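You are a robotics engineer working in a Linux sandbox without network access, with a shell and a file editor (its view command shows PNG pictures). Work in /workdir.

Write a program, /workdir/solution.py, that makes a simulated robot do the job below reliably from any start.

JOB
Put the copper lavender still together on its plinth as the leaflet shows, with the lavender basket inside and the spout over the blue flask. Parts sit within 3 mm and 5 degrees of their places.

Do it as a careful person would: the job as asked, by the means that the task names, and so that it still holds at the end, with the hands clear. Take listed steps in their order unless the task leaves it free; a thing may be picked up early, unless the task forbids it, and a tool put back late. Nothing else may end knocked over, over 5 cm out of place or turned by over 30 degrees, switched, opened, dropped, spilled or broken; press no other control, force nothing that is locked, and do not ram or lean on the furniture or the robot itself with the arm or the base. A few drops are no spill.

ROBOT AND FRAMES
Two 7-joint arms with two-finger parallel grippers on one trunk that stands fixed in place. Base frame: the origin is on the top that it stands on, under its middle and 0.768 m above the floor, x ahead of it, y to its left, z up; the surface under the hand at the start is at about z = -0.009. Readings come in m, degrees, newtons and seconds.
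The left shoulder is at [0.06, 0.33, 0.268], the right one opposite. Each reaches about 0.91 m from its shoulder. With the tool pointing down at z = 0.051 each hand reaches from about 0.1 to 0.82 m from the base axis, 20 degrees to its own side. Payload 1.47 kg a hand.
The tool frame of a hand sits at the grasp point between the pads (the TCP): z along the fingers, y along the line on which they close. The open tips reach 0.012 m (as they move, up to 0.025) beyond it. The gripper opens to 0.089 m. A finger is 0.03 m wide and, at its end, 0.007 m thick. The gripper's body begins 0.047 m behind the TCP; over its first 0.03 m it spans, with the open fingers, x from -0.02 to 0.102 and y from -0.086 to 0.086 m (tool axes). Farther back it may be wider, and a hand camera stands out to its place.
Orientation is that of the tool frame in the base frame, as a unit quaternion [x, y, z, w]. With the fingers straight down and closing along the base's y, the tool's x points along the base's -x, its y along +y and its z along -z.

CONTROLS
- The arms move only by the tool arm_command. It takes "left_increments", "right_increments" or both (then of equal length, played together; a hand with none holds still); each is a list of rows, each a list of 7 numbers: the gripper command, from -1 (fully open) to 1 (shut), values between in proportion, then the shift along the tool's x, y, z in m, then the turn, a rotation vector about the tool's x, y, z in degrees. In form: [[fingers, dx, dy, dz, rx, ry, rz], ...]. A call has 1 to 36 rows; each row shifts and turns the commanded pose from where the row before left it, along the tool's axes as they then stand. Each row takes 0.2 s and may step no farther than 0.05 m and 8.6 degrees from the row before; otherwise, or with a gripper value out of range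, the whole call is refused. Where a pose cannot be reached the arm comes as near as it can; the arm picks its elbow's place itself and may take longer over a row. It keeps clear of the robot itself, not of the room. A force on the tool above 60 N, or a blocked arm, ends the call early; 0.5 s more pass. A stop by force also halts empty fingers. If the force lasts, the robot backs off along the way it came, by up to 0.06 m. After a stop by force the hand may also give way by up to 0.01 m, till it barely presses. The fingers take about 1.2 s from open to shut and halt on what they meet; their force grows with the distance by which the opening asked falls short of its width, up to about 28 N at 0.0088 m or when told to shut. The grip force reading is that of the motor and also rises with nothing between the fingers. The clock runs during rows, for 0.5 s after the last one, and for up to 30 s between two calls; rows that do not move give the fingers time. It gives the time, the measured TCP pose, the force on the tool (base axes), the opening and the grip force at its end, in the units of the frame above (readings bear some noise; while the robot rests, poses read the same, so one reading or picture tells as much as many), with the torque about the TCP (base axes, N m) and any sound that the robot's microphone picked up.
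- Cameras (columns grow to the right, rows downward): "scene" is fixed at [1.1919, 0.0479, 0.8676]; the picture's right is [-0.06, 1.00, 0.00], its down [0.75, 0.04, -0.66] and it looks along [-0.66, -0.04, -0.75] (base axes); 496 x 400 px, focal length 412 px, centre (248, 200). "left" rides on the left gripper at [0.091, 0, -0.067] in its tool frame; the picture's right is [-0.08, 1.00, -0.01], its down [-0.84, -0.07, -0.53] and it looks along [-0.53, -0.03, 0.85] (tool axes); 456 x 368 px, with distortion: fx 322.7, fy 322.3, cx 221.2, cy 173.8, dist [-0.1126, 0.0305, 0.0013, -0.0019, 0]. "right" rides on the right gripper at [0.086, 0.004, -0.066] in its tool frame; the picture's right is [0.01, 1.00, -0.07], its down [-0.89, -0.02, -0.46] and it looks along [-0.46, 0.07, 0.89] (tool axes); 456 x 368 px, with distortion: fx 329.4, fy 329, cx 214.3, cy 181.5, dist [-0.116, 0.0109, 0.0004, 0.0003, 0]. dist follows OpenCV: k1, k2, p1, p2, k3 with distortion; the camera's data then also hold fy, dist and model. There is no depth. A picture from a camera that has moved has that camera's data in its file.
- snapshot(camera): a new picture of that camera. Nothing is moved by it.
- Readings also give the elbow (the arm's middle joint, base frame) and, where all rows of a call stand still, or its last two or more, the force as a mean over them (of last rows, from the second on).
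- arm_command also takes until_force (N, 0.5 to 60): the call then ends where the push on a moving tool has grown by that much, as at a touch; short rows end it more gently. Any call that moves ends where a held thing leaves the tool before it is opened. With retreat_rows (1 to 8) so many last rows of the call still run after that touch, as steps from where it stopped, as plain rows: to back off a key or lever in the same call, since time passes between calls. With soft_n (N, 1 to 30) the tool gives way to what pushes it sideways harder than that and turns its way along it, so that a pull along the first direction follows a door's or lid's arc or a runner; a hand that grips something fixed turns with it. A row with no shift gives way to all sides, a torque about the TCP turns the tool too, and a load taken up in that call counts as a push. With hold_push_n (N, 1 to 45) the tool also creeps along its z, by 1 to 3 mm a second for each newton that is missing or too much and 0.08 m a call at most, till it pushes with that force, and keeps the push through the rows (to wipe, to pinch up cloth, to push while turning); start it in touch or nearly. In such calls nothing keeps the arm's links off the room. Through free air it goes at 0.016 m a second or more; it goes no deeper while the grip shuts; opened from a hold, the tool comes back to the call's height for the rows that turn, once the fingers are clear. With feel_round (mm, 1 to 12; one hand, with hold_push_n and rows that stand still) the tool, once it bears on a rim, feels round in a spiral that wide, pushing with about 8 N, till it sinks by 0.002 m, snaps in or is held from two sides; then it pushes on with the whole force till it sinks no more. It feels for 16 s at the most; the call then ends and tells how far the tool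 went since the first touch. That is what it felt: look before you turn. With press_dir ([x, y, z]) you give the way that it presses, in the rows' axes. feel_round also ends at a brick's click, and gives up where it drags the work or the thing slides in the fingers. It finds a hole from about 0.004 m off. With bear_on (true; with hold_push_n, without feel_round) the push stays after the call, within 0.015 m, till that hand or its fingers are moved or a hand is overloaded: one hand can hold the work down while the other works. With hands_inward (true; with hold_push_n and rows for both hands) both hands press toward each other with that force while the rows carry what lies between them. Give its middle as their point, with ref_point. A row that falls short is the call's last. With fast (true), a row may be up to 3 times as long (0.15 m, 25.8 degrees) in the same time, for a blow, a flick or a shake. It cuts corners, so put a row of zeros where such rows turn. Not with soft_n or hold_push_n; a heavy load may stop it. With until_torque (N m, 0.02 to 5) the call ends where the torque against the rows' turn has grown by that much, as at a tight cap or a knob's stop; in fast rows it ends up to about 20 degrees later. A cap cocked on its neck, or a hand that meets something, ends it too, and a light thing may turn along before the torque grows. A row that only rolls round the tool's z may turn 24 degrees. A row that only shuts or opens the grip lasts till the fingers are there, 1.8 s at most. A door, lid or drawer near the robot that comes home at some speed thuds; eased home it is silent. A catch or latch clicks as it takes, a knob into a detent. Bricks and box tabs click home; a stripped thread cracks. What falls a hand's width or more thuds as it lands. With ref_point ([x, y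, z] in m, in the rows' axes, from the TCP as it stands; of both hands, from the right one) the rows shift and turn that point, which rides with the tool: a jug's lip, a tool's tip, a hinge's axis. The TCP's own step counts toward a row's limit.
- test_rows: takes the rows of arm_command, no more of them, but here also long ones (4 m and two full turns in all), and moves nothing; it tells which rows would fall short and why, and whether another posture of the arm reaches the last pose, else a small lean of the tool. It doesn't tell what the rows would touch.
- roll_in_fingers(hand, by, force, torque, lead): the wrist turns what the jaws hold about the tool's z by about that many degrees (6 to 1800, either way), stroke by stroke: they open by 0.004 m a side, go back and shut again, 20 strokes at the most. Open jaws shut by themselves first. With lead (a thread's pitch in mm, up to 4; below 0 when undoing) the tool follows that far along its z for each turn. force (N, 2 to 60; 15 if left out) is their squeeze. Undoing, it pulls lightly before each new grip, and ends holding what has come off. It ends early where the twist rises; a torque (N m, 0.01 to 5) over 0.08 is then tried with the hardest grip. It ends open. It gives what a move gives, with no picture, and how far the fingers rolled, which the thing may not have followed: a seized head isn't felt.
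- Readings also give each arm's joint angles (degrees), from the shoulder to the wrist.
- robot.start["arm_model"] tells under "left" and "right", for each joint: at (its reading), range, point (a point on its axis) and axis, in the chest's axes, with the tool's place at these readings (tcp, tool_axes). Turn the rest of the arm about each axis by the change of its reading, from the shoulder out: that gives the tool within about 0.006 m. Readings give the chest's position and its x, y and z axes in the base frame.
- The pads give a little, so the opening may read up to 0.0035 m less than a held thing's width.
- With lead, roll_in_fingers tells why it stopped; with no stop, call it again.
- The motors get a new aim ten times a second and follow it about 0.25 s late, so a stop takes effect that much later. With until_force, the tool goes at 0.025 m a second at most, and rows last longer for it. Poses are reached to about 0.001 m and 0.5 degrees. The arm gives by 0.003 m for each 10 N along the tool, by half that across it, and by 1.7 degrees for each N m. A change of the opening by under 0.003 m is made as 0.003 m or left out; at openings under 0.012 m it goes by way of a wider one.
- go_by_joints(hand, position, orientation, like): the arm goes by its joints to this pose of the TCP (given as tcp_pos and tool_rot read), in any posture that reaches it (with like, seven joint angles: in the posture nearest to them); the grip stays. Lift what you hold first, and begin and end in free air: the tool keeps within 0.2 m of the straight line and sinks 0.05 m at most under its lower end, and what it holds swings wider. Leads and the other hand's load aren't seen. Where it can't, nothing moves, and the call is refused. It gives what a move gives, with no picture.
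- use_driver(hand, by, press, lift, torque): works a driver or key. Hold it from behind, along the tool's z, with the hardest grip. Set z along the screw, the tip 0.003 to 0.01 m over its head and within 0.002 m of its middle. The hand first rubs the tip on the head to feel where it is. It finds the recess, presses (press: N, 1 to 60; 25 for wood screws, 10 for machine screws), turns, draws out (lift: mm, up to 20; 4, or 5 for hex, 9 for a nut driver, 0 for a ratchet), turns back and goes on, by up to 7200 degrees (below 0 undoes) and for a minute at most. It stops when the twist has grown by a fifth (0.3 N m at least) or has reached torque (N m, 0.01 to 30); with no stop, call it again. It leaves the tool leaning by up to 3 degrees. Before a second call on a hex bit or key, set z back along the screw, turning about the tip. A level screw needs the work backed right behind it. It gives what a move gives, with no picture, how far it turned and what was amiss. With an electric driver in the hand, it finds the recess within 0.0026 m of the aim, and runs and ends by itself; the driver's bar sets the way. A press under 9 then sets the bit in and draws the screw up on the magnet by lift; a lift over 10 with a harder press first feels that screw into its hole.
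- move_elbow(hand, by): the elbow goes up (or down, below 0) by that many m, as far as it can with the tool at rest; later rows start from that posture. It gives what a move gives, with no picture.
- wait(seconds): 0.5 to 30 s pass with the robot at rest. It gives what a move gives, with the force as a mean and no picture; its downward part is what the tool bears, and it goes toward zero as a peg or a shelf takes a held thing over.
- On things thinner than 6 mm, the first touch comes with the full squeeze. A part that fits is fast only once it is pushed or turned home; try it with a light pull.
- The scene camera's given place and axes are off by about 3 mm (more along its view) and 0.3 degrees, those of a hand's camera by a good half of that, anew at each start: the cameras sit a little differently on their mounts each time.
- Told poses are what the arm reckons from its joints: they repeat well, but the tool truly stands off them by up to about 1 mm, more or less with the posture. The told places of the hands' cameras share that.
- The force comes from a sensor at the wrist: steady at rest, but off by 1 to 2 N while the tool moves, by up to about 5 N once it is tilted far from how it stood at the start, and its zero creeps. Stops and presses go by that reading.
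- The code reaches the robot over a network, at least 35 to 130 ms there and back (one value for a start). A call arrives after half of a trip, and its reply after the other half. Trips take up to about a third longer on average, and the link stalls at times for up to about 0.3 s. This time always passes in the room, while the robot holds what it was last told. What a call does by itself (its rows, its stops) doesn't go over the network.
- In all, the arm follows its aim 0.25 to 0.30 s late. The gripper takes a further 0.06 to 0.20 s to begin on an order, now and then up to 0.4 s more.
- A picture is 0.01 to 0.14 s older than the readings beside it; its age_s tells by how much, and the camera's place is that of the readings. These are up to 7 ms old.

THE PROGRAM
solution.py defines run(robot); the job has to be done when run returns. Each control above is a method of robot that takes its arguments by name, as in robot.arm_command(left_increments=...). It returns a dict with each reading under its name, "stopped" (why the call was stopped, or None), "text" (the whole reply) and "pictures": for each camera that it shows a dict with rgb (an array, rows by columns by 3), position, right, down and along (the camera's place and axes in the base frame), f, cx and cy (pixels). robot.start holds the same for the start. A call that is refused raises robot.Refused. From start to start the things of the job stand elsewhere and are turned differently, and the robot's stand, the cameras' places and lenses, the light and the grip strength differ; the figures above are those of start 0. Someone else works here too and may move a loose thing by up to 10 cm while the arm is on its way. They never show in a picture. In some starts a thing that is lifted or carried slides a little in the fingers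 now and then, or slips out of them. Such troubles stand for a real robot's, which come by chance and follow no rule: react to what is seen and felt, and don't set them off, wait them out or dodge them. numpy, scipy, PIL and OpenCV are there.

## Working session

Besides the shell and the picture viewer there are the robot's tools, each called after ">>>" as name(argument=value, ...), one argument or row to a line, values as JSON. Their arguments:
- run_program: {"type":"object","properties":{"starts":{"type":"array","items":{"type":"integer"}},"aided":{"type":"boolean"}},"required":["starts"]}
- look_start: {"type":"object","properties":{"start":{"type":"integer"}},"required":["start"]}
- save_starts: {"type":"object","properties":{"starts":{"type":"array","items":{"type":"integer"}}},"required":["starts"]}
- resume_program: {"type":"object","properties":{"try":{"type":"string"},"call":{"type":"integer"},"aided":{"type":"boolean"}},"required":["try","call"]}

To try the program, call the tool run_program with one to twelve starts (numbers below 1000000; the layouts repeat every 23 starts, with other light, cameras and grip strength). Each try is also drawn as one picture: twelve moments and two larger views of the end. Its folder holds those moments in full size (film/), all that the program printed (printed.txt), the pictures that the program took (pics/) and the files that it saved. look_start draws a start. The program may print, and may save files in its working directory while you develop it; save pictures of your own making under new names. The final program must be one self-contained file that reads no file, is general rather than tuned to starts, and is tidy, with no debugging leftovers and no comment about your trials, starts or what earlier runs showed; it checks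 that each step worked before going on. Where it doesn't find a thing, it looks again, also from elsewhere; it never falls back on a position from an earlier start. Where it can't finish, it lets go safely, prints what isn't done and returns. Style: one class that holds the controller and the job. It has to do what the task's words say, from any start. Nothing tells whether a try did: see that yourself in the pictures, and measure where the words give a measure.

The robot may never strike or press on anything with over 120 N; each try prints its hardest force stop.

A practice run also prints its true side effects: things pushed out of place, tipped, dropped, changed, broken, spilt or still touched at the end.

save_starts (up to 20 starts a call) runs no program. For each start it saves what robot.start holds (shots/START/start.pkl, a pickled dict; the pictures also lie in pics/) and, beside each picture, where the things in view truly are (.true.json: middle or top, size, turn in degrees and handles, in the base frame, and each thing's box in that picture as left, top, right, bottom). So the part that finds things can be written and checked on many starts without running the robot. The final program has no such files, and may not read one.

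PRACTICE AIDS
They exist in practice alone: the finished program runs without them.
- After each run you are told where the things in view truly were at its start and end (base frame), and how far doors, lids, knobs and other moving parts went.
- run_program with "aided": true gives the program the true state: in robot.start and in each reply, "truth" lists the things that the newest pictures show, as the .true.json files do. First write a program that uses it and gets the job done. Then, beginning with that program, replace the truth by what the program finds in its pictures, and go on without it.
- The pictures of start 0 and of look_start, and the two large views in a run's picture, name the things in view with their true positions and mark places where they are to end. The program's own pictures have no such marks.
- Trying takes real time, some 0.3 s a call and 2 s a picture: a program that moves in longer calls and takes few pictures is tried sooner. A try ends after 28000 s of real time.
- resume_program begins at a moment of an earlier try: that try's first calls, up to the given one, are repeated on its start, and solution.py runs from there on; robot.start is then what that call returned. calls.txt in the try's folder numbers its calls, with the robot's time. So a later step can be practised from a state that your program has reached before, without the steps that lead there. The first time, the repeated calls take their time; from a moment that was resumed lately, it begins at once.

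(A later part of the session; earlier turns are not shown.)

```bash
cd /workdir/dev && export OMP_NUM_THREADS=1 && python3 dig.py 024_start210 40 | cut -c1-220; echo ------; python3 dig.py 024_start227 40 | cut -c1-220
```

```text
== 024_start210
[160s v21] see_held:burner err [1. -1.3 6.9] tilt 0.3/1 grip [-0.8 0.2 31.7] [-60. -0.9 0.4] w 46.8 q [26. 26. 26. 8. 26. 6. 8. 5.]
[172s v23] see_held:burner err [1. -1.4 6.9] tilt 0.3/1 grip [-0.8 0.2 31.7] [-60. -0.9 0.4] w 46.8 q [26. 26. 26. 7. 26. 7. 7. 5.]
[176s v23] lower:left 15.2
[178s v24] see_held:burner err [0.5 -1.1 6.7] tilt 0.1/1 grip [-0.8 0.2 31.7] [-60. -0.9 0.4] w 46.8 q [29. 29. 29. 6. 29. 7. 6. 5.]
[191s v26] see_held:burner err [0.6 -1.1 6.7] tilt 0.1/1 grip [-0.8 0.2 31.7] [-60. -0.9 0.4] w 46.8 q [28. 28. 28. 5. 27. 8. 6. 5.]
[196s v26] lower:left 15.2
[198s v27] see_held:burner err [0.7 -1.5 6.5] tilt 0.1/0 grip [-0.8 0.2 31.7] [-60. -0.9 0.4] w 46.8 q [28. 28. 28. 7. 28. 9. 7. 5.]
[211s v29] see_held:burner err [0.7 -1.5 6.6] tilt 0.1/0 grip [-0.8 0.2 31.7] [-60. -0.9 0.4] w 46.8 q [27. 27. 27. 7. 27. 9. 7. 4.]
[216s v29] lower:left 15.1
[218s v30] see_held:burner err [0.3 -0.9 7.2] tilt 0.3/1 grip [-0.8 0.2 31.7] [-60. -0.9 0.4] w 46.8 q [26. 26. 26. 4. 26. 7. 7. 3.]
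[231s v32] see_held:burner err [0.3 -0.9 7.2] tilt 0.3/1 grip [-0.8 0.2 31.7] [-60. -0.9 0.4] w 46.8 q [27. 27. 13. 5. 27. 9. 8. 3.]
[234s v32] lower:left 17.1
[236s v33] see_held:burner err [0.5 -1.2 7.5] tilt 0.5/1 grip [-0.8 0.2 31.7] [-60. -0.9 0.4] w 46.8 q [27. 28. 27. 6. 27. 7. 6. 4.]
[250s v35] see_held:burner err [0.5 -1.3 6.5] tilt 0.5/1 grip [-0.8 0.2 31.7] [-60. -0.9 0.4] w 46.8 q [28. 28. 28. 5. 28. 7. 5. 4.]
[255s v35] lower:left 15.0
[257s v36] see_held:burner err [0.3 -1.6 6.7] tilt 0.1/0 grip [-0.8 0.2 31.7] [-60. -0.9 0.4] w 46.8 q [29. 29. 29. 6. 29. 8. 6. 5.]
[268s v38] see_held:burner err [1.2 -1.7 6.6] tilt 0.1/0 grip [-0.8 0.2 31.7] [-60. -0.9 0.4] w 46.8 q [28. 28. 28. 7. 28. 8. 7. 5.]
[272s v38] lower:left 18.3
[274s v39] see_held:burner err [0.3 -0.9 6.5] tilt 0.5/1 grip [-0.8 0.2 31.7] [-60. -0.9 0.4] w 46.8 q [25. 25. 25. 5. 25. 5. 7. 4.]
[287s v41] see_held:burner err [0.3 -1. 6.5] tilt 0.5/1 grip [-0.8 0.2 31.7] [-60. -0.9 0.4] w 46.8 q [23. 23. 23. 5. 23. 5. 6. 5.]
[292s v42] see_held:burner err [1.2 -1.3 6.8] tilt 0.2/0 grip [-0.8 0.2 31.7] [-60. -0.9 0.4] w 46.8 q [26. 26. 26. 6. 26. 9. 6. 5.]
[303s v44] see_held:burner err [1.2 -1.2 6.8] tilt 0.2/0 grip [-0.8 0.2 31.7] [-60. -0.9 0.4] w 46.8 q [27. 26. 26. 5. 27. 10. 7. 4.]
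[308s v45] see_held:burner err [0.4 -1. 7.] tilt 0.2/0 grip [-0.8 0.2 31.7] [-60. -0.9 0.4] w 46.8 q [25. 25. 25. 8. 25. 5. 5. 4.]
[321s v47] see_held:burner err [0.4 -1.1 7.1] tilt 0.2/0 grip [-0.8 0.2 31.7] [-60. -0.9 0.4] w 46.8 q [25. 26. 26. 7. 25. 6. 5. 4.]
[326s v48] see_held:burner err [0.6 -1.4 7.1] tilt 0.3/1 grip [-0.8 0.2 31.7] [-60. -0.9 0.4] w 46.8 q [23. 23. 23. 6. 23. 6. 5. 4.]
[339s v50] see_held:burner err [0.6 -1.4 7.1] tilt 0.3/1 grip [-0.8 0.2 31.7] [-60. -0.9 0.4] w 46.8 q [25. 25. 24. 6. 25. 6. 5. 5.]
[344s v50] lower:left 16.4
 MISHAP ['put:burner'] the burner did not go down into its seat
[356s v51] lower:left 15.6
 MISHAP ['pick:burner'] the fingers did not close on the burner as they should
[440s v63] lower:left 12.3
[459s v66] lower:left 12.4
[478s v69] lower:left 12.2
[498s v72] lower:left 11.8
[520s v75] lower:left 11.0
[531s v77] inspect:burner err [2.8 -3. 1.2] tilt 0.0/0 off [-0.1 0.8 1.4] tilt 0.1 yaw -131.4 misfit 0.42 q 0.47/1
 INJECT fire ring 2
 MISHAP ['put:fire ring'] the fire ring slipped out of the fingers
[588s v87] inspect:burner err [1.6 -1.9 0.9] tilt 0.0/0 off [-0.3 2.4 1.1] tilt 0.1 yaw 145.6 misfit 0.84 q 0.58/2
... 38 more
[1656s v235] work: placed 10
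------
== 024_start227
[172s v21] lower:left 8.5
 INJECT boiler 1
 MISHAP ['put:boiler'] the boiler slipped out of the fingers
[305s v39] check_still: ['burner', 'fire ring'] [59. 59.] q 0.59/2
[315s v41] seek:boiler err [-0.6 0.4 1.8] tilt 0.6/0 at [543 211 7] tilt 0.6 q 0.74/17
[412s v55] right_arm:left still 0.09 [2.9 -31.1 -24.5 110.1 -12.8 98.6 14.8]
 MISHAP ['pick:column'] the column does not look to be where it was
 INJECT column 1
 MISHAP ['put:column'] the column slipped out of the fingers
[479s v66] check_still: ['burner', 'fire ring', 'boiler'] [53.] q 0.53/1
[490s v68] seek:column err [-0.2 0.7 0.6] tilt 2.1/0 at [550 -455 6] tilt 2.1 q 0.51/17
[572s v81] lower:right 8.2
[582s v83] inspect:column err [0.2 -0.3 1.2] tilt 0.0/0 off [-0.3 -1. 0.5] tilt 0.0 yaw -171.4 misfit 0.35 q 0.36/1
 INJECT basket 3
 MISHAP ['put:basket'] the basket slipped out of the fingers
[625s v91] check_still: ['burner', 'fire ring', 'boiler', 'column'] [48.] q 0.48/1
[637s v93] seek:basket err [0.1 -1.4 1.9] tilt 88.5/90 at [377 284 17] tilt 88.5 q 0.47/18
[648s v95] inspect:basket err [1.2 -2.3 3.9] tilt 87.0/90 at [378 284 19] tilt 87.0 q 0.43/18
[648s v95] choose_grasp:basket goals 24 cost inf
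[648s v95] choose_grasp:basket goals 96 cost 17.3 left lean 60 w 46.2 grip [-19.6 0. 24.2]
[700s v98] see_held:basket err [1. -3.7 1.7] tilt 88.8/90 grip [-20.8 0.5 28.2] [0. -62. 0.6] w 46.0 q [49. 47. 47. 6. 47. 39. 4. 18. 33.]
[709s v99] see_held:basket err [0.6 -0.4 2.9] tilt 1.0/1 grip [-20.6 0.1 29.8] [-0. -60.9 0.1] w 46.0 q [64.]
[714s v99] lower:left 18.0
 MISHAP ['put:basket', 'send:left'] the basket slipped out of the fingers
[764s v107] check_still: ['burner', 'fire ring', 'boiler', 'column'] [57.] q 0.57/1
[775s v109] seek:basket err [-0.7 -0.1 1.9] tilt 88.9/90 at [619 234 30] tilt 88.9 q 0.46/17
[788s v111] inspect:basket err [0.1 2. 0.3] tilt 85.7/90 at [619 237 26] tilt 85.7 q 0.39/18
[809s v114] choose_grasp:basket goals 24 cost inf
[809s v114] choose_grasp:basket goals 96 cost inf
[809s v114] choose_grasp:basket goals 96 cost 20.7 left lean 90 w 46.2 grip [-19.6 0. 15.2]
 MISHAP ['pick:basket'] the hand met something on its way to the basket
[857s v118] choose_grasp:basket goals 24 cost inf
[857s v118] choose_grasp:basket goals 96 cost inf
[857s v118] choose_grasp:basket goals 96 cost 26.9 left lean 90 w 46.2 grip [-19.6 0. 15.2]
[908s v122] choose_grasp:basket goals 24 cost inf
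[908s v122] choose_grasp:basket goals 96 cost inf
[908s v122] choose_grasp:basket goals 96 cost 29.2 left lean 90 w 46.2 grip [-19.6 0. 15.2]
[960s v126] choose_grasp:basket goals 24 cost inf
[960s v126] choose_grasp:basket goals 96 cost inf
... 18 more
[1603s v211] work: placed 10
```

```bash
cd /workdir && cat src/43_track.py; cat runs/024_start209/printed.txt | tail -20
```

```text
    # ------------------------------------------------------------ keeping track

    def find_station(self, views):
        """Finds the board with the plinth, looking from above as well if need be."""
        for hand in (*HANDS, None):
            self.scale, self.mount_fix = np.ones(2), {camera: np.eye(4) for camera in self.mount_fix}
            guess = (self.spot_station(views), doubt_of(15, 6, 0.01, 3))
            self.poses = self.fit(views, {"station": guess}, (8, 5, 3, 2, 1.5, 1), calibrate=True)
            if self.agreement("station", views, self.poses["station"]).mean() > POOR_MATCH:
                return
            if hand:
                above = frame((0.55, 0, 0.42)) @ hand_attitude(180, -30)
                self.go_by_joints(hand, above)
                views.append(self.snapshot(hand))
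                self.go_by_joints(hand, self.parking[hand])
        self.poses = {}
        raise Mishap("the plinth was not found")

    def sweep(self, places):
        """Pictures from above of places in the station's nominal mm, and of their mirror images."""
        views = []
        for side, (x, y) in product((-1, 1), places):
            with suppress(Mishap):
                views.append(self.look(self.on_station((side * x, y, 0))[:3, 3], 0.4, 5))
        for hand in HANDS:
            self.park(hand)
        return views + [self.snapshot("scene")]

    def survey(self):
        """Finds everything, and measures the kit's size and how the cameras sit."""
        views = [self.make_view(*shown) for shown in self.robot.start["pictures"].items()]
        for hand in HANDS:
            self.swing_over(hand, self.parking[hand])
            self.mounts[hand] = inverse(self.tool(hand)) @ self.snapshot(hand).told
        views.append(self.snapshot("scene"))
        self.find_station(views)
        self.learn_colours(views)
        self.take_stock(views, ["leaflet"])
        self.choose_parking()
        views = self.sweep(OVER_THE_BOARD)
        self.calibrate(views, ["station"])
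        self.learn_colours(views)
        self.take_stock(views, SEARCH_ORDER)
        self.choose_parking()
        for hand in HANDS:
            close = []
            for x, slant in ((-20, 0), (-60, 30), (0, 45)):
                with suppress(Mishap):
                    close.append(self.look(self.on_station((x, 0, 40))[:3, 3], 0.25, slant, [hand], close))
            views += close
        self.calibrate(views, ["station"])
        self.calibrate(views, [name for name in self.poses if name != "leaflet"], (1.5, 1, 0.7, 0.6))

    def calibrate(self, views, names, spreads=(6, 4, 2.5, 1.5, 1, 0.7)):
        guesses = {name: (self.poses[name], doubt_of(4, 4, 2 if name in PARTS else 0.01, 1)) for name in names}
        self.poses.update(self.fit(views, guesses, spreads, calibrate=True))

    def lose(self, name):
        self.seated.discard(name)
        if name in self.poses:
            self.last_seen[name] = self.middle(name, self.poses.pop(name))

    def take_stock(self, views, names, near=None):
        for name in names:
            self.lose(name)
        for name in names:
            match = self.search(name, views, near)
            if match.quality > POOR_MATCH:
                self.poses[name] = match.pose

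    def notice_moves(self, view):
        """Notes the parts that a picture no longer shows in their places; tells whether there are any."""
        gone = []
        for name in PARTS:
            if name in self.poses and COVERED_BY.get(name) not in self.placed:
                inner, paints, _ = probes(name)
                points = moved(self.poses[name] @ self.size_of(name), inner)
                others = {other: pose for other, pose in self.poses.items() if other != name}
                shown = self.unhidden(view, points, others)
                if (shown.mean() > 0.6 and self.paint_at(view, points[None, shown], paints[shown])[0] < 0.12
                        and self.agreement(name, [view], self.poses[name], spread=2).mean() < POOR_MATCH):
                    gone.append(name)
        for name in gone:
            if name in self.placed:
                self.shaken = True
            else:
                self.lose(name)
        return any(name not in self.placed for name in gone)

    def seek(self, name, widely):
        """Looks for a part about where it was last seen and then, if widely, everywhere."""
        if name in self.last_seen:
            near = self.ground(self.in_station([self.last_seen.pop(name)]))[0]
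            views = [self.look(near, 0.36, 5)]
            views.append(self.look(near, 0.36, 35, unlike=views))
            self.take_stock(views, [name], near)
        if widely and name not in self.poses:
            views = self.sweep(OVER_THE_BOARD)
            self.take_stock(views, [other for other in SEARCH_ORDER if other not in self.placed])
            if name not in self.poses:
                self.take_stock(views[:-1] + self.sweep(ROUND_THE_BOARD), [name])

    def close_views(self, name):
        """Pictures of a part from close by and from the sides that show its pose best."""
        views, pose = [], self.poses[name]
        target = self.middle(name, pose)
        for _ in range(5 if name == "coil" and tilt_of(pose) < 35 else 0):
            views.append(self.look(target, 0.2, 15, unlike=views, along=[pose[:3, :3] @ PAST_THE_CUP]))
            fitted = self.match(name, views, pose, doubt_of(4, 1, 2, 1)).pose
            spun, lead = self.spun(name, views, fitted)
            if lead > CLEAR_LEAD or (name in self.seated and angle_between(spun, self.poses[name]) < 10):
                break
            pose = spun
        views = views or [self.look(target, 0.2, 5 if target[2] < 0.08 else 25)]
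        broadside = [side * pose[:3, 1] - UP for side in (-1, 1)] if name == "pipe" else None
        for slant in (45, 35) if name in KEYED else (45,):
            views.append(self.look(target, 0.2, slant, unlike=views, along=broadside))
        return views

    def levelled(self, name, pose):
        """The nearest pose in which a part stands flat, or the pipe lies flat or stands in its pegs."""
        if name == "pipe" and tilt_of(pose) < 35:
            return self.on_station(PIPE_REST)
        axis = pose[:3, 1 if name == "pipe" else 2]
        righting = unit(np.cross(axis * np.copysign(1, axis[2]), UP)) * np.arccos(min(abs(axis[2]), 1))
        attitude = turn_about(np.zeros(3), righting) @ frame(axes=pose[:3, :3])
        spot = self.ground(self.in_station([self.middle(name, pose)]))
        spot[:, 2] = (self.place_of(name)[2, 3] if self.in_seat(name, pose)
                      else min(spot[0, 2], self.poses["station"][2, 3]))
        return self.resting(name, attitude, spot)[0]

    def inspect(self, name):
        """Measures a part's pose from close by; tells whether it is there."""
        views, pose = self.close_views(name), self.poses[name]
        options = dict(anchors=["station"], slack=0.5 * MM)
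        spin = name != "coil" or name not in self.seated
        match = self.match(name, views, pose, doubt_of(4, 3, 6, 6 if spin else 0.05), spin, **options)
        as_left = name in self.seated and not self.differs(name, match.pose, 4 * MM, 6)
        if match.quality < (FAINT_MATCH if as_left else FAIR_MATCH) or tilt_of(match.pose) > 8:
            other = self.search(name, views, self.middle(name, pose))
            if other.quality > match.quality + 0.05 * np.sign(tilt_of(other.pose) - tilt_of(match.pose) + 8):
                match = other
            if match.quality < POOR_MATCH + (0 if self.in_seat(name, match.pose) else 0.06):
                self.lose(name)
                return False
        pose, flat = match.pose, self.levelled(name, match.pose)
        if not self.differs(name, flat, *((5 * MM, 9) if name == "pipe" else (3 * MM, 5)), known=pose):
            doubt = doubt_of(2, 1 if self.in_seat(name, pose) else 0.2, 0.01, 0.3 if spin else 0.05)
            pose = self.fit(views, {name: (flat, doubt)}, **options)[name]
        if name not in KEYED:
            pose = pose @ turn("z", np.degrees(np.arctan2(pose[2, 1], pose[2, 0])))
        if not spin:
            spun, lead = self.spun(name, views, pose)
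            pose = spun if lead > CLEAR_LEAD and angle_between(spun, pose) > 8 else pose
        self.poses[name] = pose
        self.notice_moves(views[-1])
        return name in self.poses

    def locate(self, name):
        """Finds a part's exact pose, wherever it has got to."""
        self.decoys = []
        for attempt in range(4):
            if attempt > 1 and name in self.last_seen:
                self.decoys.append(self.last_seen.pop(name))
            if name not in self.poses:
                self.seek(name, widely=True)
            self.poses.setdefault(name, self.place_of(name))
            if self.inspect(name):
                return
        raise Mishap(f"the {name} was not found")

    def place_of(self, name):
        return self.on_station(PARTS[name].place)

    def in_seat(self, name, pose):
        return np.linalg.norm((pose - self.place_of(name))[:2, 3]) < 0.02

    def differs(self, name, pose, shift, angle, known=None):
        """Whether a pose is further than that from a part's known pose."""
        known = self.poses[name] if known is None else known
        turned = (angle_between(pose, known) if name in KEYED
                  else np.degrees(np.linalg.norm(pose[:3, 2] - known[:3, 2])))
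        return np.linalg.norm(self.middle(name, pose) - self.middle(name, known)) > shift or turned > angle

    def misfit(self, name):
        """How far a part is from its place, as a share of what the job allows.

        Its seat sets its height, so that only a plainly wrong height counts. The pipe is
        judged at its legs, which take the dome and the coil with them.
        """
        pose, place = self.poses[name], self.place_of(name)
        marks = grid((-PIPE_HALF, PIPE_HALF) if name == "pipe" else [0], [0], [HEIGHT[name] / 2])
        shift = np.linalg.norm(moved((pose - place) @ self.size_of(name), marks) * [1, 1, 0.7], axis=1).max()
        angle = angle_between(pose, place) if name in KEYED else tilt_of(pose)
        return max(shift / ALLOWED_SHIFT, angle / ALLOWED_ANGLE)

    def sits_well(self, name):
        """Whether a part is in its place with a margin, which shrinks with each try at it."""
        tries = self.moves[name]
        spout_off = abs(yaw_of(inverse(self.place_of(name)) @ self.poses[name])) * (name == "cooling pot")
        share = min((0.68 if name == "pipe" else 0.55) + 0.1 * tries, 1)
        return self.misfit(name) < share and spout_off < 1.2 + 0.8 * tries

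    def overview(self):
        """Pictures of the plinth and the still from three sides."""
        views = []
        for x in (FIRE_X, FLASK_X - 40, 0):
            views.append(self.look(self.on_station((x, 0, 110))[:3, 3], 0.3, 50, unlike=views))
        return views

    def track_station(self, views):
        """Follows the board, with all that is on it, if it has been pushed; tells whether it has."""
        known = self.poses["station"]
        pose = self.fit(views, {"station": (known, doubt_of(6, 0.01, 0.01, 1.5))}, (8, 5, 3, 2, 1, 0.7))["station"]
        before, after = (self.agreement("station", views, either).mean() for either in (known, pose))
        pushed = after > before and (np.linalg.norm((pose - known)[:3, 3]) > 2 * MM
                                     or angle_between(pose, known) > 0.6)
        for name in set(self.poses) - {"leaflet"} if pushed else ():
            self.poses[name] = pose @ inverse(known) @ self.poses[name]
        return pushed

    def check_still(self):
        """Looks over what has been built from the top down, and strikes off what is out of place."""
        views = self.overview()
        self.track_station(views)
        for name in reversed(PARTS):
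            if name not in self.placed or COVERED_BY.get(name) in self.placed:
                continue
            pose = self.poses[name]
            match = self.match(name, views, pose, doubt_of(2, 1, 2, 0.05 if name == "coil" else 2),
                               name == "cooling pot", anchors=["station"], slack=0.5 * MM)
            if match.quality < FAINT_MATCH or self.differs(name, match.pose, 2.5 * MM, 4):
                if not self.inspect(name) or self.misfit(name) > 1:
                    self.placed.remove(name)
        self.shaken = False

Trying again: the boiler slipped out of the fingers.
Trying again: the basket slipped out of the fingers.
Trying again: the basket was not found.
Trying again: the basket was not found.
Trying again: the basket was not found.
Trying again: the basket was not found.
Trying again: the basket was not found.
Trying again: the basket was not found.
Trying again: the basket was not found.
Trying again: the basket was not found.
Trying again: the basket was not found.
Trying again: the basket was not found.
Giving up: too many tries were needed for the basket. Not done: basket, dome, flask, cooling pot, coil, pipe.
```

```bash
cd /workdir && sed -n 1,60p runs/024_start210/log.txt | cut -c1-240; echo ...; grep -n "MISHAP\|choose_grasp\|inspect\|INJECT" runs/024_start210/log.txt | cut -c1-200 | sed -n 1,40p
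```

```text
[118s v15 cpu128.0] survey: err [ 0.1 -0.7 -0.4] tilt 0.1/0 dyaw 0.2 scale [98.6 97.3] missing []
[139s v17 cpu1.5] inspect:burner err [ 0.5 -0.6 -0.2] tilt 0.0/0 at [648 104   7] tilt 0.0 q 0.72/1
[139s v17 cpu1.4] choose_grasp:burner goals 24 cost 1.4 left lean 0 w 46.8 grip [-0.  -0.  31.7]
[154s v20 cpu0.6] see_held:burner err [-0.4 -0.5 -0.1] tilt 1.0/0 grip [-0.8  0.2 31.7] [-60.   -0.9   0.4] w 46.8 q [57. 49. 49. 13. 49. 49. 49.  6.  6. 49.]
[160s v21 cpu0.6] see_held:burner err [ 1.  -1.3  6.9] tilt 0.3/1 grip [-0.8  0.2 31.7] [-60.   -0.9   0.4] w 46.8 q [26. 26. 26.  8. 26.  6.  8.  5.]
[172s v23 cpu0.8] see_held:burner err [ 1.  -1.4  6.9] tilt 0.3/1 grip [-0.8  0.2 31.7] [-60.   -0.9   0.4] w 46.8 q [26. 26. 26.  7. 26.  7.  7.  5.]
[176s v23 cpu0.0] lower:left 15.2
[178s v24 cpu0.5] see_held:burner err [ 0.5 -1.1  6.7] tilt 0.1/1 grip [-0.8  0.2 31.7] [-60.   -0.9   0.4] w 46.8 q [29. 29. 29.  6. 29.  7.  6.  5.]
[191s v26 cpu0.6] see_held:burner err [ 0.6 -1.1  6.7] tilt 0.1/1 grip [-0.8  0.2 31.7] [-60.   -0.9   0.4] w 46.8 q [28. 28. 28.  5. 27.  8.  6.  5.]
[196s v26 cpu0.0] lower:left 15.2
[198s v27 cpu0.6] see_held:burner err [ 0.7 -1.5  6.5] tilt 0.1/0 grip [-0.8  0.2 31.7] [-60.   -0.9   0.4] w 46.8 q [28. 28. 28.  7. 28.  9.  7.  5.]
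[211s v29 cpu0.6] see_held:burner err [ 0.7 -1.5  6.6] tilt 0.1/0 grip [-0.8  0.2 31.7] [-60.   -0.9   0.4] w 46.8 q [27. 27. 27.  7. 27.  9.  7.  4.]
[216s v29 cpu0.0] lower:left 15.1
[218s v30 cpu0.6] see_held:burner err [ 0.3 -0.9  7.2] tilt 0.3/1 grip [-0.8  0.2 31.7] [-60.   -0.9   0.4] w 46.8 q [26. 26. 26.  4. 26.  7.  7.  3.]
[231s v32 cpu0.7] see_held:burner err [ 0.3 -0.9  7.2] tilt 0.3/1 grip [-0.8  0.2 31.7] [-60.   -0.9   0.4] w 46.8 q [27. 27. 13.  5. 27.  9.  8.  3.]
[233s v32 cpu0.0] lower:left 1.6
[234s v32 cpu0.0] lower:left 17.1
[236s v33 cpu0.5] see_held:burner err [ 0.5 -1.2  7.5] tilt 0.5/1 grip [-0.8  0.2 31.7] [-60.   -0.9   0.4] w 46.8 q [27. 28. 27.  6. 27.  7.  6.  4.]
[250s v35 cpu0.7] see_held:burner err [ 0.5 -1.3  6.5] tilt 0.5/1 grip [-0.8  0.2 31.7] [-60.   -0.9   0.4] w 46.8 q [28. 28. 28.  5. 28.  7.  5.  4.]
[252s v35 cpu0.0] lower:left 1.7
[255s v35 cpu0.0] lower:left 15.0
[257s v36 cpu0.5] see_held:burner err [ 0.3 -1.6  6.7] tilt 0.1/0 grip [-0.8  0.2 31.7] [-60.   -0.9   0.4] w 46.8 q [29. 29. 29.  6. 29.  8.  6.  5.]
[268s v38 cpu0.6] see_held:burner err [ 1.2 -1.7  6.6] tilt 0.1/0 grip [-0.8  0.2 31.7] [-60.   -0.9   0.4] w 46.8 q [28. 28. 28.  7. 28.  8.  7.  5.]
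[271s v38 cpu0.0] lower:left 2.4
[272s v38 cpu0.0] lower:left 18.3
[274s v39 cpu0.5] see_held:burner err [ 0.3 -0.9  6.5] tilt 0.5/1 grip [-0.8  0.2 31.7] [-60.   -0.9   0.4] w 46.8 q [25. 25. 25.  5. 25.  5.  7.  4.]
[287s v41 cpu0.6] see_held:burner err [ 0.3 -1.   6.5] tilt 0.5/1 grip [-0.8  0.2 31.7] [-60.   -0.9   0.4] w 46.8 q [23. 23. 23.  5. 23.  5.  6.  5.]
[290s v41 cpu0.0] lower:left 3.6
[292s v42 cpu0.5] see_held:burner err [ 1.2 -1.3  6.8] tilt 0.2/0 grip [-0.8  0.2 31.7] [-60.   -0.9   0.4] w 46.8 q [26. 26. 26.  6. 26.  9.  6.  5.]
[303s v44 cpu0.7] see_held:burner err [ 1.2 -1.2  6.8] tilt 0.2/0 grip [-0.8  0.2 31.7] [-60.   -0.9   0.4] w 46.8 q [27. 26. 26.  5. 27. 10.  7.  4.]
[306s v44 cpu0.0] lower:left 3.8
[308s v45 cpu0.5] see_held:burner err [ 0.4 -1.   7. ] tilt 0.2/0 grip [-0.8  0.2 31.7] [-60.   -0.9   0.4] w 46.8 q [25. 25. 25.  8. 25.  5.  5.  4.]
[321s v47 cpu0.7] see_held:burner err [ 0.4 -1.1  7.1] tilt 0.2/0 grip [-0.8  0.2 31.7] [-60.   -0.9   0.4] w 46.8 q [25. 26. 26.  7. 25.  6.  5.  4.]
[324s v47 cpu0.0] lower:left 3.6
[326s v48 cpu0.5] see_held:burner err [ 0.6 -1.4  7.1] tilt 0.3/1 grip [-0.8  0.2 31.7] [-60.   -0.9   0.4] w 46.8 q [23. 23. 23.  6. 23.  6.  5.  4.]
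[339s v50 cpu0.6] see_held:burner err [ 0.6 -1.4  7.1] tilt 0.3/1 grip [-0.8  0.2 31.7] [-60.   -0.9   0.4] w 46.8 q [25. 25. 24.  6. 25.  6.  5.  5.]
[342s v50 cpu0.0] lower:left 2.0
[344s v50 cpu0.0] lower:left 16.4
   MISHAP ['', 'work:', 'put:burner'] the burner did not go down into its seat
[351s v51 cpu0.1] see_held:burner err [-0.5 -0.3 -0.4] tilt 0.9/0 grip [-2.5  0.8 39. ] [-60.   -2.    0.9] w 46.8 q [56.]
[356s v51 cpu0.0] lower:left 15.6
[370s v53 cpu1.1] inspect:burner err [ 0.6 -0.7 -0.5] tilt 0.0/0 at [648 104   6] tilt 0.0 q 0.65/1
[370s v53 cpu1.2] choose_grasp:burner goals 24 cost 1.4 left lean 0 w 46.8 grip [ 0.   0.  31.7]
   MISHAP ['', 'work:', 'pick:burner'] the fingers did not close on the burner as they should
[397s v57 cpu4.3] inspect:burner err [ 0.7 -0.3 -0.7] tilt 0.0/0 at [618 190   6] tilt 0.0 q 0.74/23
[397s v57 cpu1.2] choose_grasp:burner goals 24 cost 1.4 left lean 0 w 46.8 grip [ 0.   0.  31.7]
[416s v60 cpu0.6] see_held:burner err [ 0.   0.3 -0.4] tilt 0.9/0 grip [-1.5  0.2 31.7] [75.  -0.8  0.1] w 46.8 q [70. 51. 51. 12. 51. 51. 25.  9.  5. 50.]
[422s v61 cpu0.5] see_held:burner err [-1.  -0.2 -0.2] tilt 0.4/1 grip [-1.5  0.2 31.7] [75.  -0.8  0.1] w 46.8 q [24. 24. 11. 24. 25. 10.  5.  4. 24.]
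[435s v63 cpu0.7] see_held:burner err [-1.1 -0.2 -0.3] tilt 0.4/1 grip [-1.5  0.2 31.7] [75.  -0.8  0.1] w 46.8 q [26. 26. 11. 26. 26. 12.  4.  4.]
[440s v63 cpu0.0] lower:left 12.3
[442s v64 cpu0.5] see_held:burner err [-0.5 -1.  -0.5] tilt 0.3/1 grip [-1.5  0.2 31.7] [75.  -0.8  0.1] w 46.8 q [27. 26. 11. 26. 27. 12.  3.  4. 26.]
[454s v66 cpu0.6] see_held:burner err [-0.5 -0.9 -0.5] tilt 0.3/1 grip [-1.5  0.2 31.7] [75.  -0.8  0.1] w 46.8 q [26. 26. 11. 26. 26. 11.  4.  4.]
[459s v66 cpu0.0] lower:left 12.4
[461s v67 cpu0.5] see_held:burner err [-1.2 -0.4 -0.6] tilt 0.4/1 grip [-1.5  0.2 31.7] [75.  -0.8  0.1] w 46.8 q [24. 24. 11. 24. 24.  5.  4.  6. 23.]
[473s v69 cpu0.8] see_held:burner err [-1.1 -0.4 -0.6] tilt 0.4/1 grip [-1.5  0.2 31.7] [75.  -0.8  0.1] w 46.8 q [26. 26. 14. 26. 26. 12.  4.  5.]
[478s v69 cpu0.0] lower:left 12.2
[481s v70 cpu0.6] see_held:burner err [-0.7 -0.9 -0.3] tilt 0.2/1 grip [-1.5  0.2 31.7] [75.  -0.8  0.1] w 46.8 q [26. 25. 11. 25. 26.  7.  5.  6. 25.]
[493s v72 cpu0.6] see_held:burner err [-0.7 -0.9 -0.3] tilt 0.2/1 grip [-1.5  0.2 31.7] [75.  -0.8  0.1] w 46.8 q [26. 26. 13. 26. 26. 10.  5.  6.]
[498s v72 cpu0.0] lower:left 11.8
[500s v73 cpu0.5] see_held:burner err [-0.2 -0.6  0.3] tilt 0.3/1 grip [-1.5  0.2 31.7] [75.  -0.8  0.1] w 46.8 q [28. 28. 10. 28. 29.  6.  4.  4. 29.]
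...
2:[139s v17 cpu1.5] inspect:burner err [ 0.5 -0.6 -0.2] tilt 0.0/0 at [648 104   7] tilt 0.0 q 0.72/1
3:[139s v17 cpu1.4] choose_grasp:burner goals 24 cost 1.4 left lean 0 w 46.8 grip [-0.  -0.  31.7]
39:   MISHAP ['', 'work:', 'put:burner'] the burner did not go down into its seat
42:[370s v53 cpu1.1] inspect:burner err [ 0.6 -0.7 -0.5] tilt 0.0/0 at [648 104   6] tilt 0.0 q 0.65/1
43:[370s v53 cpu1.2] choose_grasp:burner goals 24 cost 1.4 left lean 0 w 46.8 grip [ 0.   0.  31.7]
44:   MISHAP ['', 'work:', 'pick:burner'] the fingers did not close on the burner as they should
45:[397s v57 cpu4.3] inspect:burner err [ 0.7 -0.3 -0.7] tilt 0.0/0 at [618 190   6] tilt 0.0 q 0.74/23
46:[397s v57 cpu1.2] choose_grasp:burner goals 24 cost 1.4 left lean 0 w 46.8 grip [ 0.   0.  31.7]
63:[531s v77 cpu1.3] inspect:burner err [ 2.8 -3.   1.2] tilt 0.0/0 off [-0.1  0.8  1.4] tilt 0.1 yaw -131.4 misfit 0.42 q 0.47/1
64:[540s v79 cpu1.2] inspect:fire ring err [ 0.3 -2.3 -0.8] tilt 0.0/0 at [195 -39   6] tilt 0.0 q 0.65/1
65:[540s v79 cpu3.7] choose_grasp:fire ring goals 24 cost 0.7 left lean 0 w 5.8 grip [ 0.  42.7 49.6]
67:   INJECT fire ring 2
68:   MISHAP ['', 'work:', 'put:fire ring'] the fire ring slipped out of the fingers
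69:[588s v87 cpu1.2] inspect:burner err [ 1.6 -1.9  0.9] tilt 0.0/0 off [-0.3  2.4  1.1] tilt 0.1 yaw 145.6 misfit 0.84 q 0.58/2
72:[610s v91 cpu1.3] inspect:fire ring err [ 2.3 -3.8 -0.4] tilt 0.0/0 at [234 -16   7] tilt 0.0 q 0.64/1
73:[610s v91 cpu3.8] choose_grasp:fire ring goals 24 cost 0.5 right lean 0 w 5.8 grip [ -0.  -42.7  49.6]
89:[712s v103 cpu1.3] inspect:fire ring err [ 0.1 -0.5  0.3] tilt 0.0/0 off [0.4 2.4 0.9] tilt 0.1 yaw 104.1 misfit 0.84 q 0.67/1
90:[712s v103 cpu4.0] choose_grasp:fire ring goals 24 cost 1.3 right lean 0 w 5.8 grip [  0.  -42.7  49.6]
94:[751s v109 cpu1.1] inspect:fire ring err [ 0.7 -1.3 -1.4] tilt 0.0/0 off [ 0.3  1.4 -0.7] tilt 0.1 yaw 168.7 misfit 0.50 q 0.53/1
95:[773s v111 cpu1.5] inspect:boiler err [ 0.6 -0.5 -0.7] tilt 0.0/0 at [702 336   6] tilt 0.0 q 0.68/1
96:[773s v111 cpu0.8] choose_grasp:boiler goals 24 cost 0.0 left lean 0 w 55.0 grip [-0.  -0.  81.9]
100:[813s v117 cpu1.3] inspect:boiler err [ 0.7 -1.7  0. ] tilt 0.0/0 off [0.1 1.1 0.3] tilt 0.1 yaw 142.4 misfit 0.35 q 0.63/1
101:[829s v119 cpu1.6] inspect:column err [ 0.5 -0.8  0.7] tilt 0.0/0 at [ 206 -314    7] tilt 0.0 q 0.53/1
102:[829s v119 cpu3.0] choose_grasp:column goals 24 cost 3.9 right lean 40 w 55.0 grip [28.8  0.  42.1]
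107:[900s v127 cpu1.3] inspect:column err [ 1.2 -0.7  0.9] tilt 0.0/0 off [1.2 0.1 1. ] tilt 0.1 yaw 119.1 misfit 0.45 q 0.49/1
108:[919s v129 cpu1.4] inspect:basket err [ 1.   0.8 -0.2] tilt 0.0/0 at [782  84   6] tilt 0.0 q 0.61/1
109:[919s v129 cpu1.9] choose_grasp:basket goals 24 cost 3.5 left lean 15 w 13.1 grip [-23.6  -0.   77.5]
113:[961s v135 cpu1.0] inspect:basket err [ 1.3 -1.9  0.5] tilt 0.0/0 off [ 1.3 -1.7  0.3] tilt 0.1 yaw -80.8 misfit 0.71 q 0.47/1
114:[961s v135 cpu2.9] choose_grasp:basket goals 24 cost 2.6 right lean 0 w 13.1 grip [ 0.   0.  77.8]
118:[1007s v141 cpu1.0] inspect:basket err [-0.1 -1.9 -1. ] tilt 0.0/0 off [ 0.2 -0.7 -1.2] tilt 0.1 yaw -95.3 misfit 0.37 q 0.48/1
119:[1017s v143 cpu1.1] inspect:dome err [ 0.1 -0.1 -0.5] tilt 0.0/0 at [ 390 -241    7] tilt 0.0 q 0.73/1
120:[1017s v143 cpu1.2] choose_grasp:dome goals 24 cost 0.0 right lean 0 w 21.2 grip [ 0.   0.  85.1]
122:   INJECT dome 0
123:   MISHAP ['', 'work:', 'put:dome'] the dome slipped out of the fingers
124:[1060s v151 cpu1.1] inspect:basket err [ 0.2 -1.1 -0.4] tilt 0.0/0 off [ 1.  -0.3 -0.6] tilt 0.1 yaw -116.1 misfit 0.36 q 0.50/2
127:[1081s v155 cpu1.1] inspect:dome err [ 0.8 -0.5 -0.4] tilt 0.0/0 at [ 386 -241    7] tilt 0.0 q 0.57/1
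128:[1100s v157 cpu1.4] inspect:flask err [ 0.9 -0.9  0.2] tilt 0.0/0 at [ 554 -173   -3] tilt 0.0 q 0.66/1
129:[1100s v157 cpu1.1] choose_grasp:dome goals 24 cost 0.0 left lean 0 w 21.2 grip [ 0.  -0.  85.1]
133:[1137s v163 cpu1.0] inspect:dome err [ 0.4 -1.5 -1.4] tilt 0.0/0 off [ 0.8 -0.8 -1.1] tilt 0.1 yaw -92.1 misfit 0.46 q 0.53/1
134:[1146s v165 cpu1.1] inspect:flask err [ 0.7 -0.9  0.3] tilt 0.0/0 at [ 554 -173   -3] tilt 0.0 q 0.72/1
```

```bash
cd /workdir && cat src/00_head.py; ls runs/024_start210/pics | head -80 | tr '\n' ' '
```

```text
"""Builds the copper lavender still on its plinth with a two-armed robot.

Every part has a small geometric model. Its pose is found by laying the model's
outline on the edges in the camera pictures; grasps and paths are planned against
those poses, and each part is seated by touch and then checked by eye.
"""
from collections import Counter
from contextlib import suppress
from functools import cache
from itertools import product
from types import SimpleNamespace

import cv2
import numpy as np
from scipy.interpolate import CubicSpline
from scipy.ndimage import gaussian_filter
from scipy.spatial import cKDTree
from scipy.spatial.transform import Rotation

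HANDS = ("left", "right")
UP = np.array([0.0, 0.0, 1.0])
MM = 0.001


# ---------------------------------------------------------------- poses

def unit(v):
    return v / np.maximum(np.linalg.norm(v, axis=-1, keepdims=True), 1e-12)


def frame(place=(0, 0, 0), axes=None):
    """A pose as a 4 x 4 matrix."""
    pose = np.eye(4)
    pose[:3, 3] = place
    if axes is not None:
        pose[:3, :3] = axes
    return pose


def turn(axis, degrees):
    return frame(axes=Rotation.from_euler(axis, degrees, degrees=True).as_matrix())


def turn_about(pivot, rotvec):
    axes = Rotation.from_rotvec(rotvec).as_matrix()
    return frame(pivot - axes @ pivot, axes)


def inverse(pose):
    return np.linalg.inv(pose)


def moved(pose, points):
    return np.asarray(points) @ pose[:3, :3].T + pose[:3, 3]


def tilt_of(pose):
    return np.degrees(np.arccos(np.clip(pose[2, 2], -1, 1)))


def yaw_of(pose):
    return np.degrees(np.arctan2(pose[1, 0], pose[0, 0]))


def angle_between(a, b):
    cosine = (np.sum(a[:3, :3] * b[:3, :3]) - 1) / 2
    return np.degrees(np.arccos(np.clip(cosine, -1, 1)))


def grid(*axes):
    return np.stack(np.meshgrid(*axes, indexing="ij"), -1).reshape(-1, len(axes))


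def along_line(a, b, step):
    """Points spread evenly between a and b, about a step apart."""
    count = max(1, round(np.linalg.norm(b - a) / step))
    return a + (np.arange(count)[:, None] + 0.5) / count * (b - a)


def along_path(path, step):
    """Points spread evenly along a polyline, and its direction at each."""
    sides = np.diff(path, axis=0)
    lengths = np.r_[0, np.cumsum(np.linalg.norm(sides, axis=1))]
    gone = along_line(lengths[:1], lengths[-1:], step)
    side = np.searchsorted(lengths, gone[:, 0]) - 1
    return path[side] + (gone - lengths[side, None]) * unit(sides[side]), unit(sides[side])


def doubt_of(level, rise, tilt, yaw):
    """A pose's covariance from its spread in mm (level, rise) and degrees (tilt, yaw)."""
    return np.diag(np.r_[np.array([level, level, rise]) * MM, np.radians([tilt, tilt, yaw])] ** 2)


000_left.json 000_left.png 000_right.json 000_right.png 000_scene.json 000_scene.png 003_left.json 003_left.png 007_right.json 007_right.png 008_scene.json 008_scene.png 012_left.json 012_left.png 016_left.json 016_left.png 019_left.json 019_left.png 023_left.json 023_left.png 026_left.json 026_left.png 030_left.json 030_left.png 035_scene.json 035_scene.png 039_left.json 039_left.png 043_left.json 043_left.png 046_left.json 046_left.png 054_right.json 054_right.png 058_right.json 058_right.png 061_right.json 061_right.png 065_right.json 065_right.png 071_left.json 071_left.png 075_left.json 075_left.png 076_scene.json 076_scene.png 082_left.json 082_left.png 085_left.json 085_left.png 089_right.json 089_right.png 092_left.json 092_left.png 099_left.json 099_left.png 103_right.json 103_right.png 106_left.json 106_left.png 114_left.json 114_left.png 118_right.json 118_right.png 121_left.json 121_left.png 129_left.json 129_left.png 132_right.json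 132_right.png 136_left.json 136_left.png 142_left.json 142_left.png 146_right.json 146_right.png 149_left.json 149_left.png 157_left.json 157_left.png 
```

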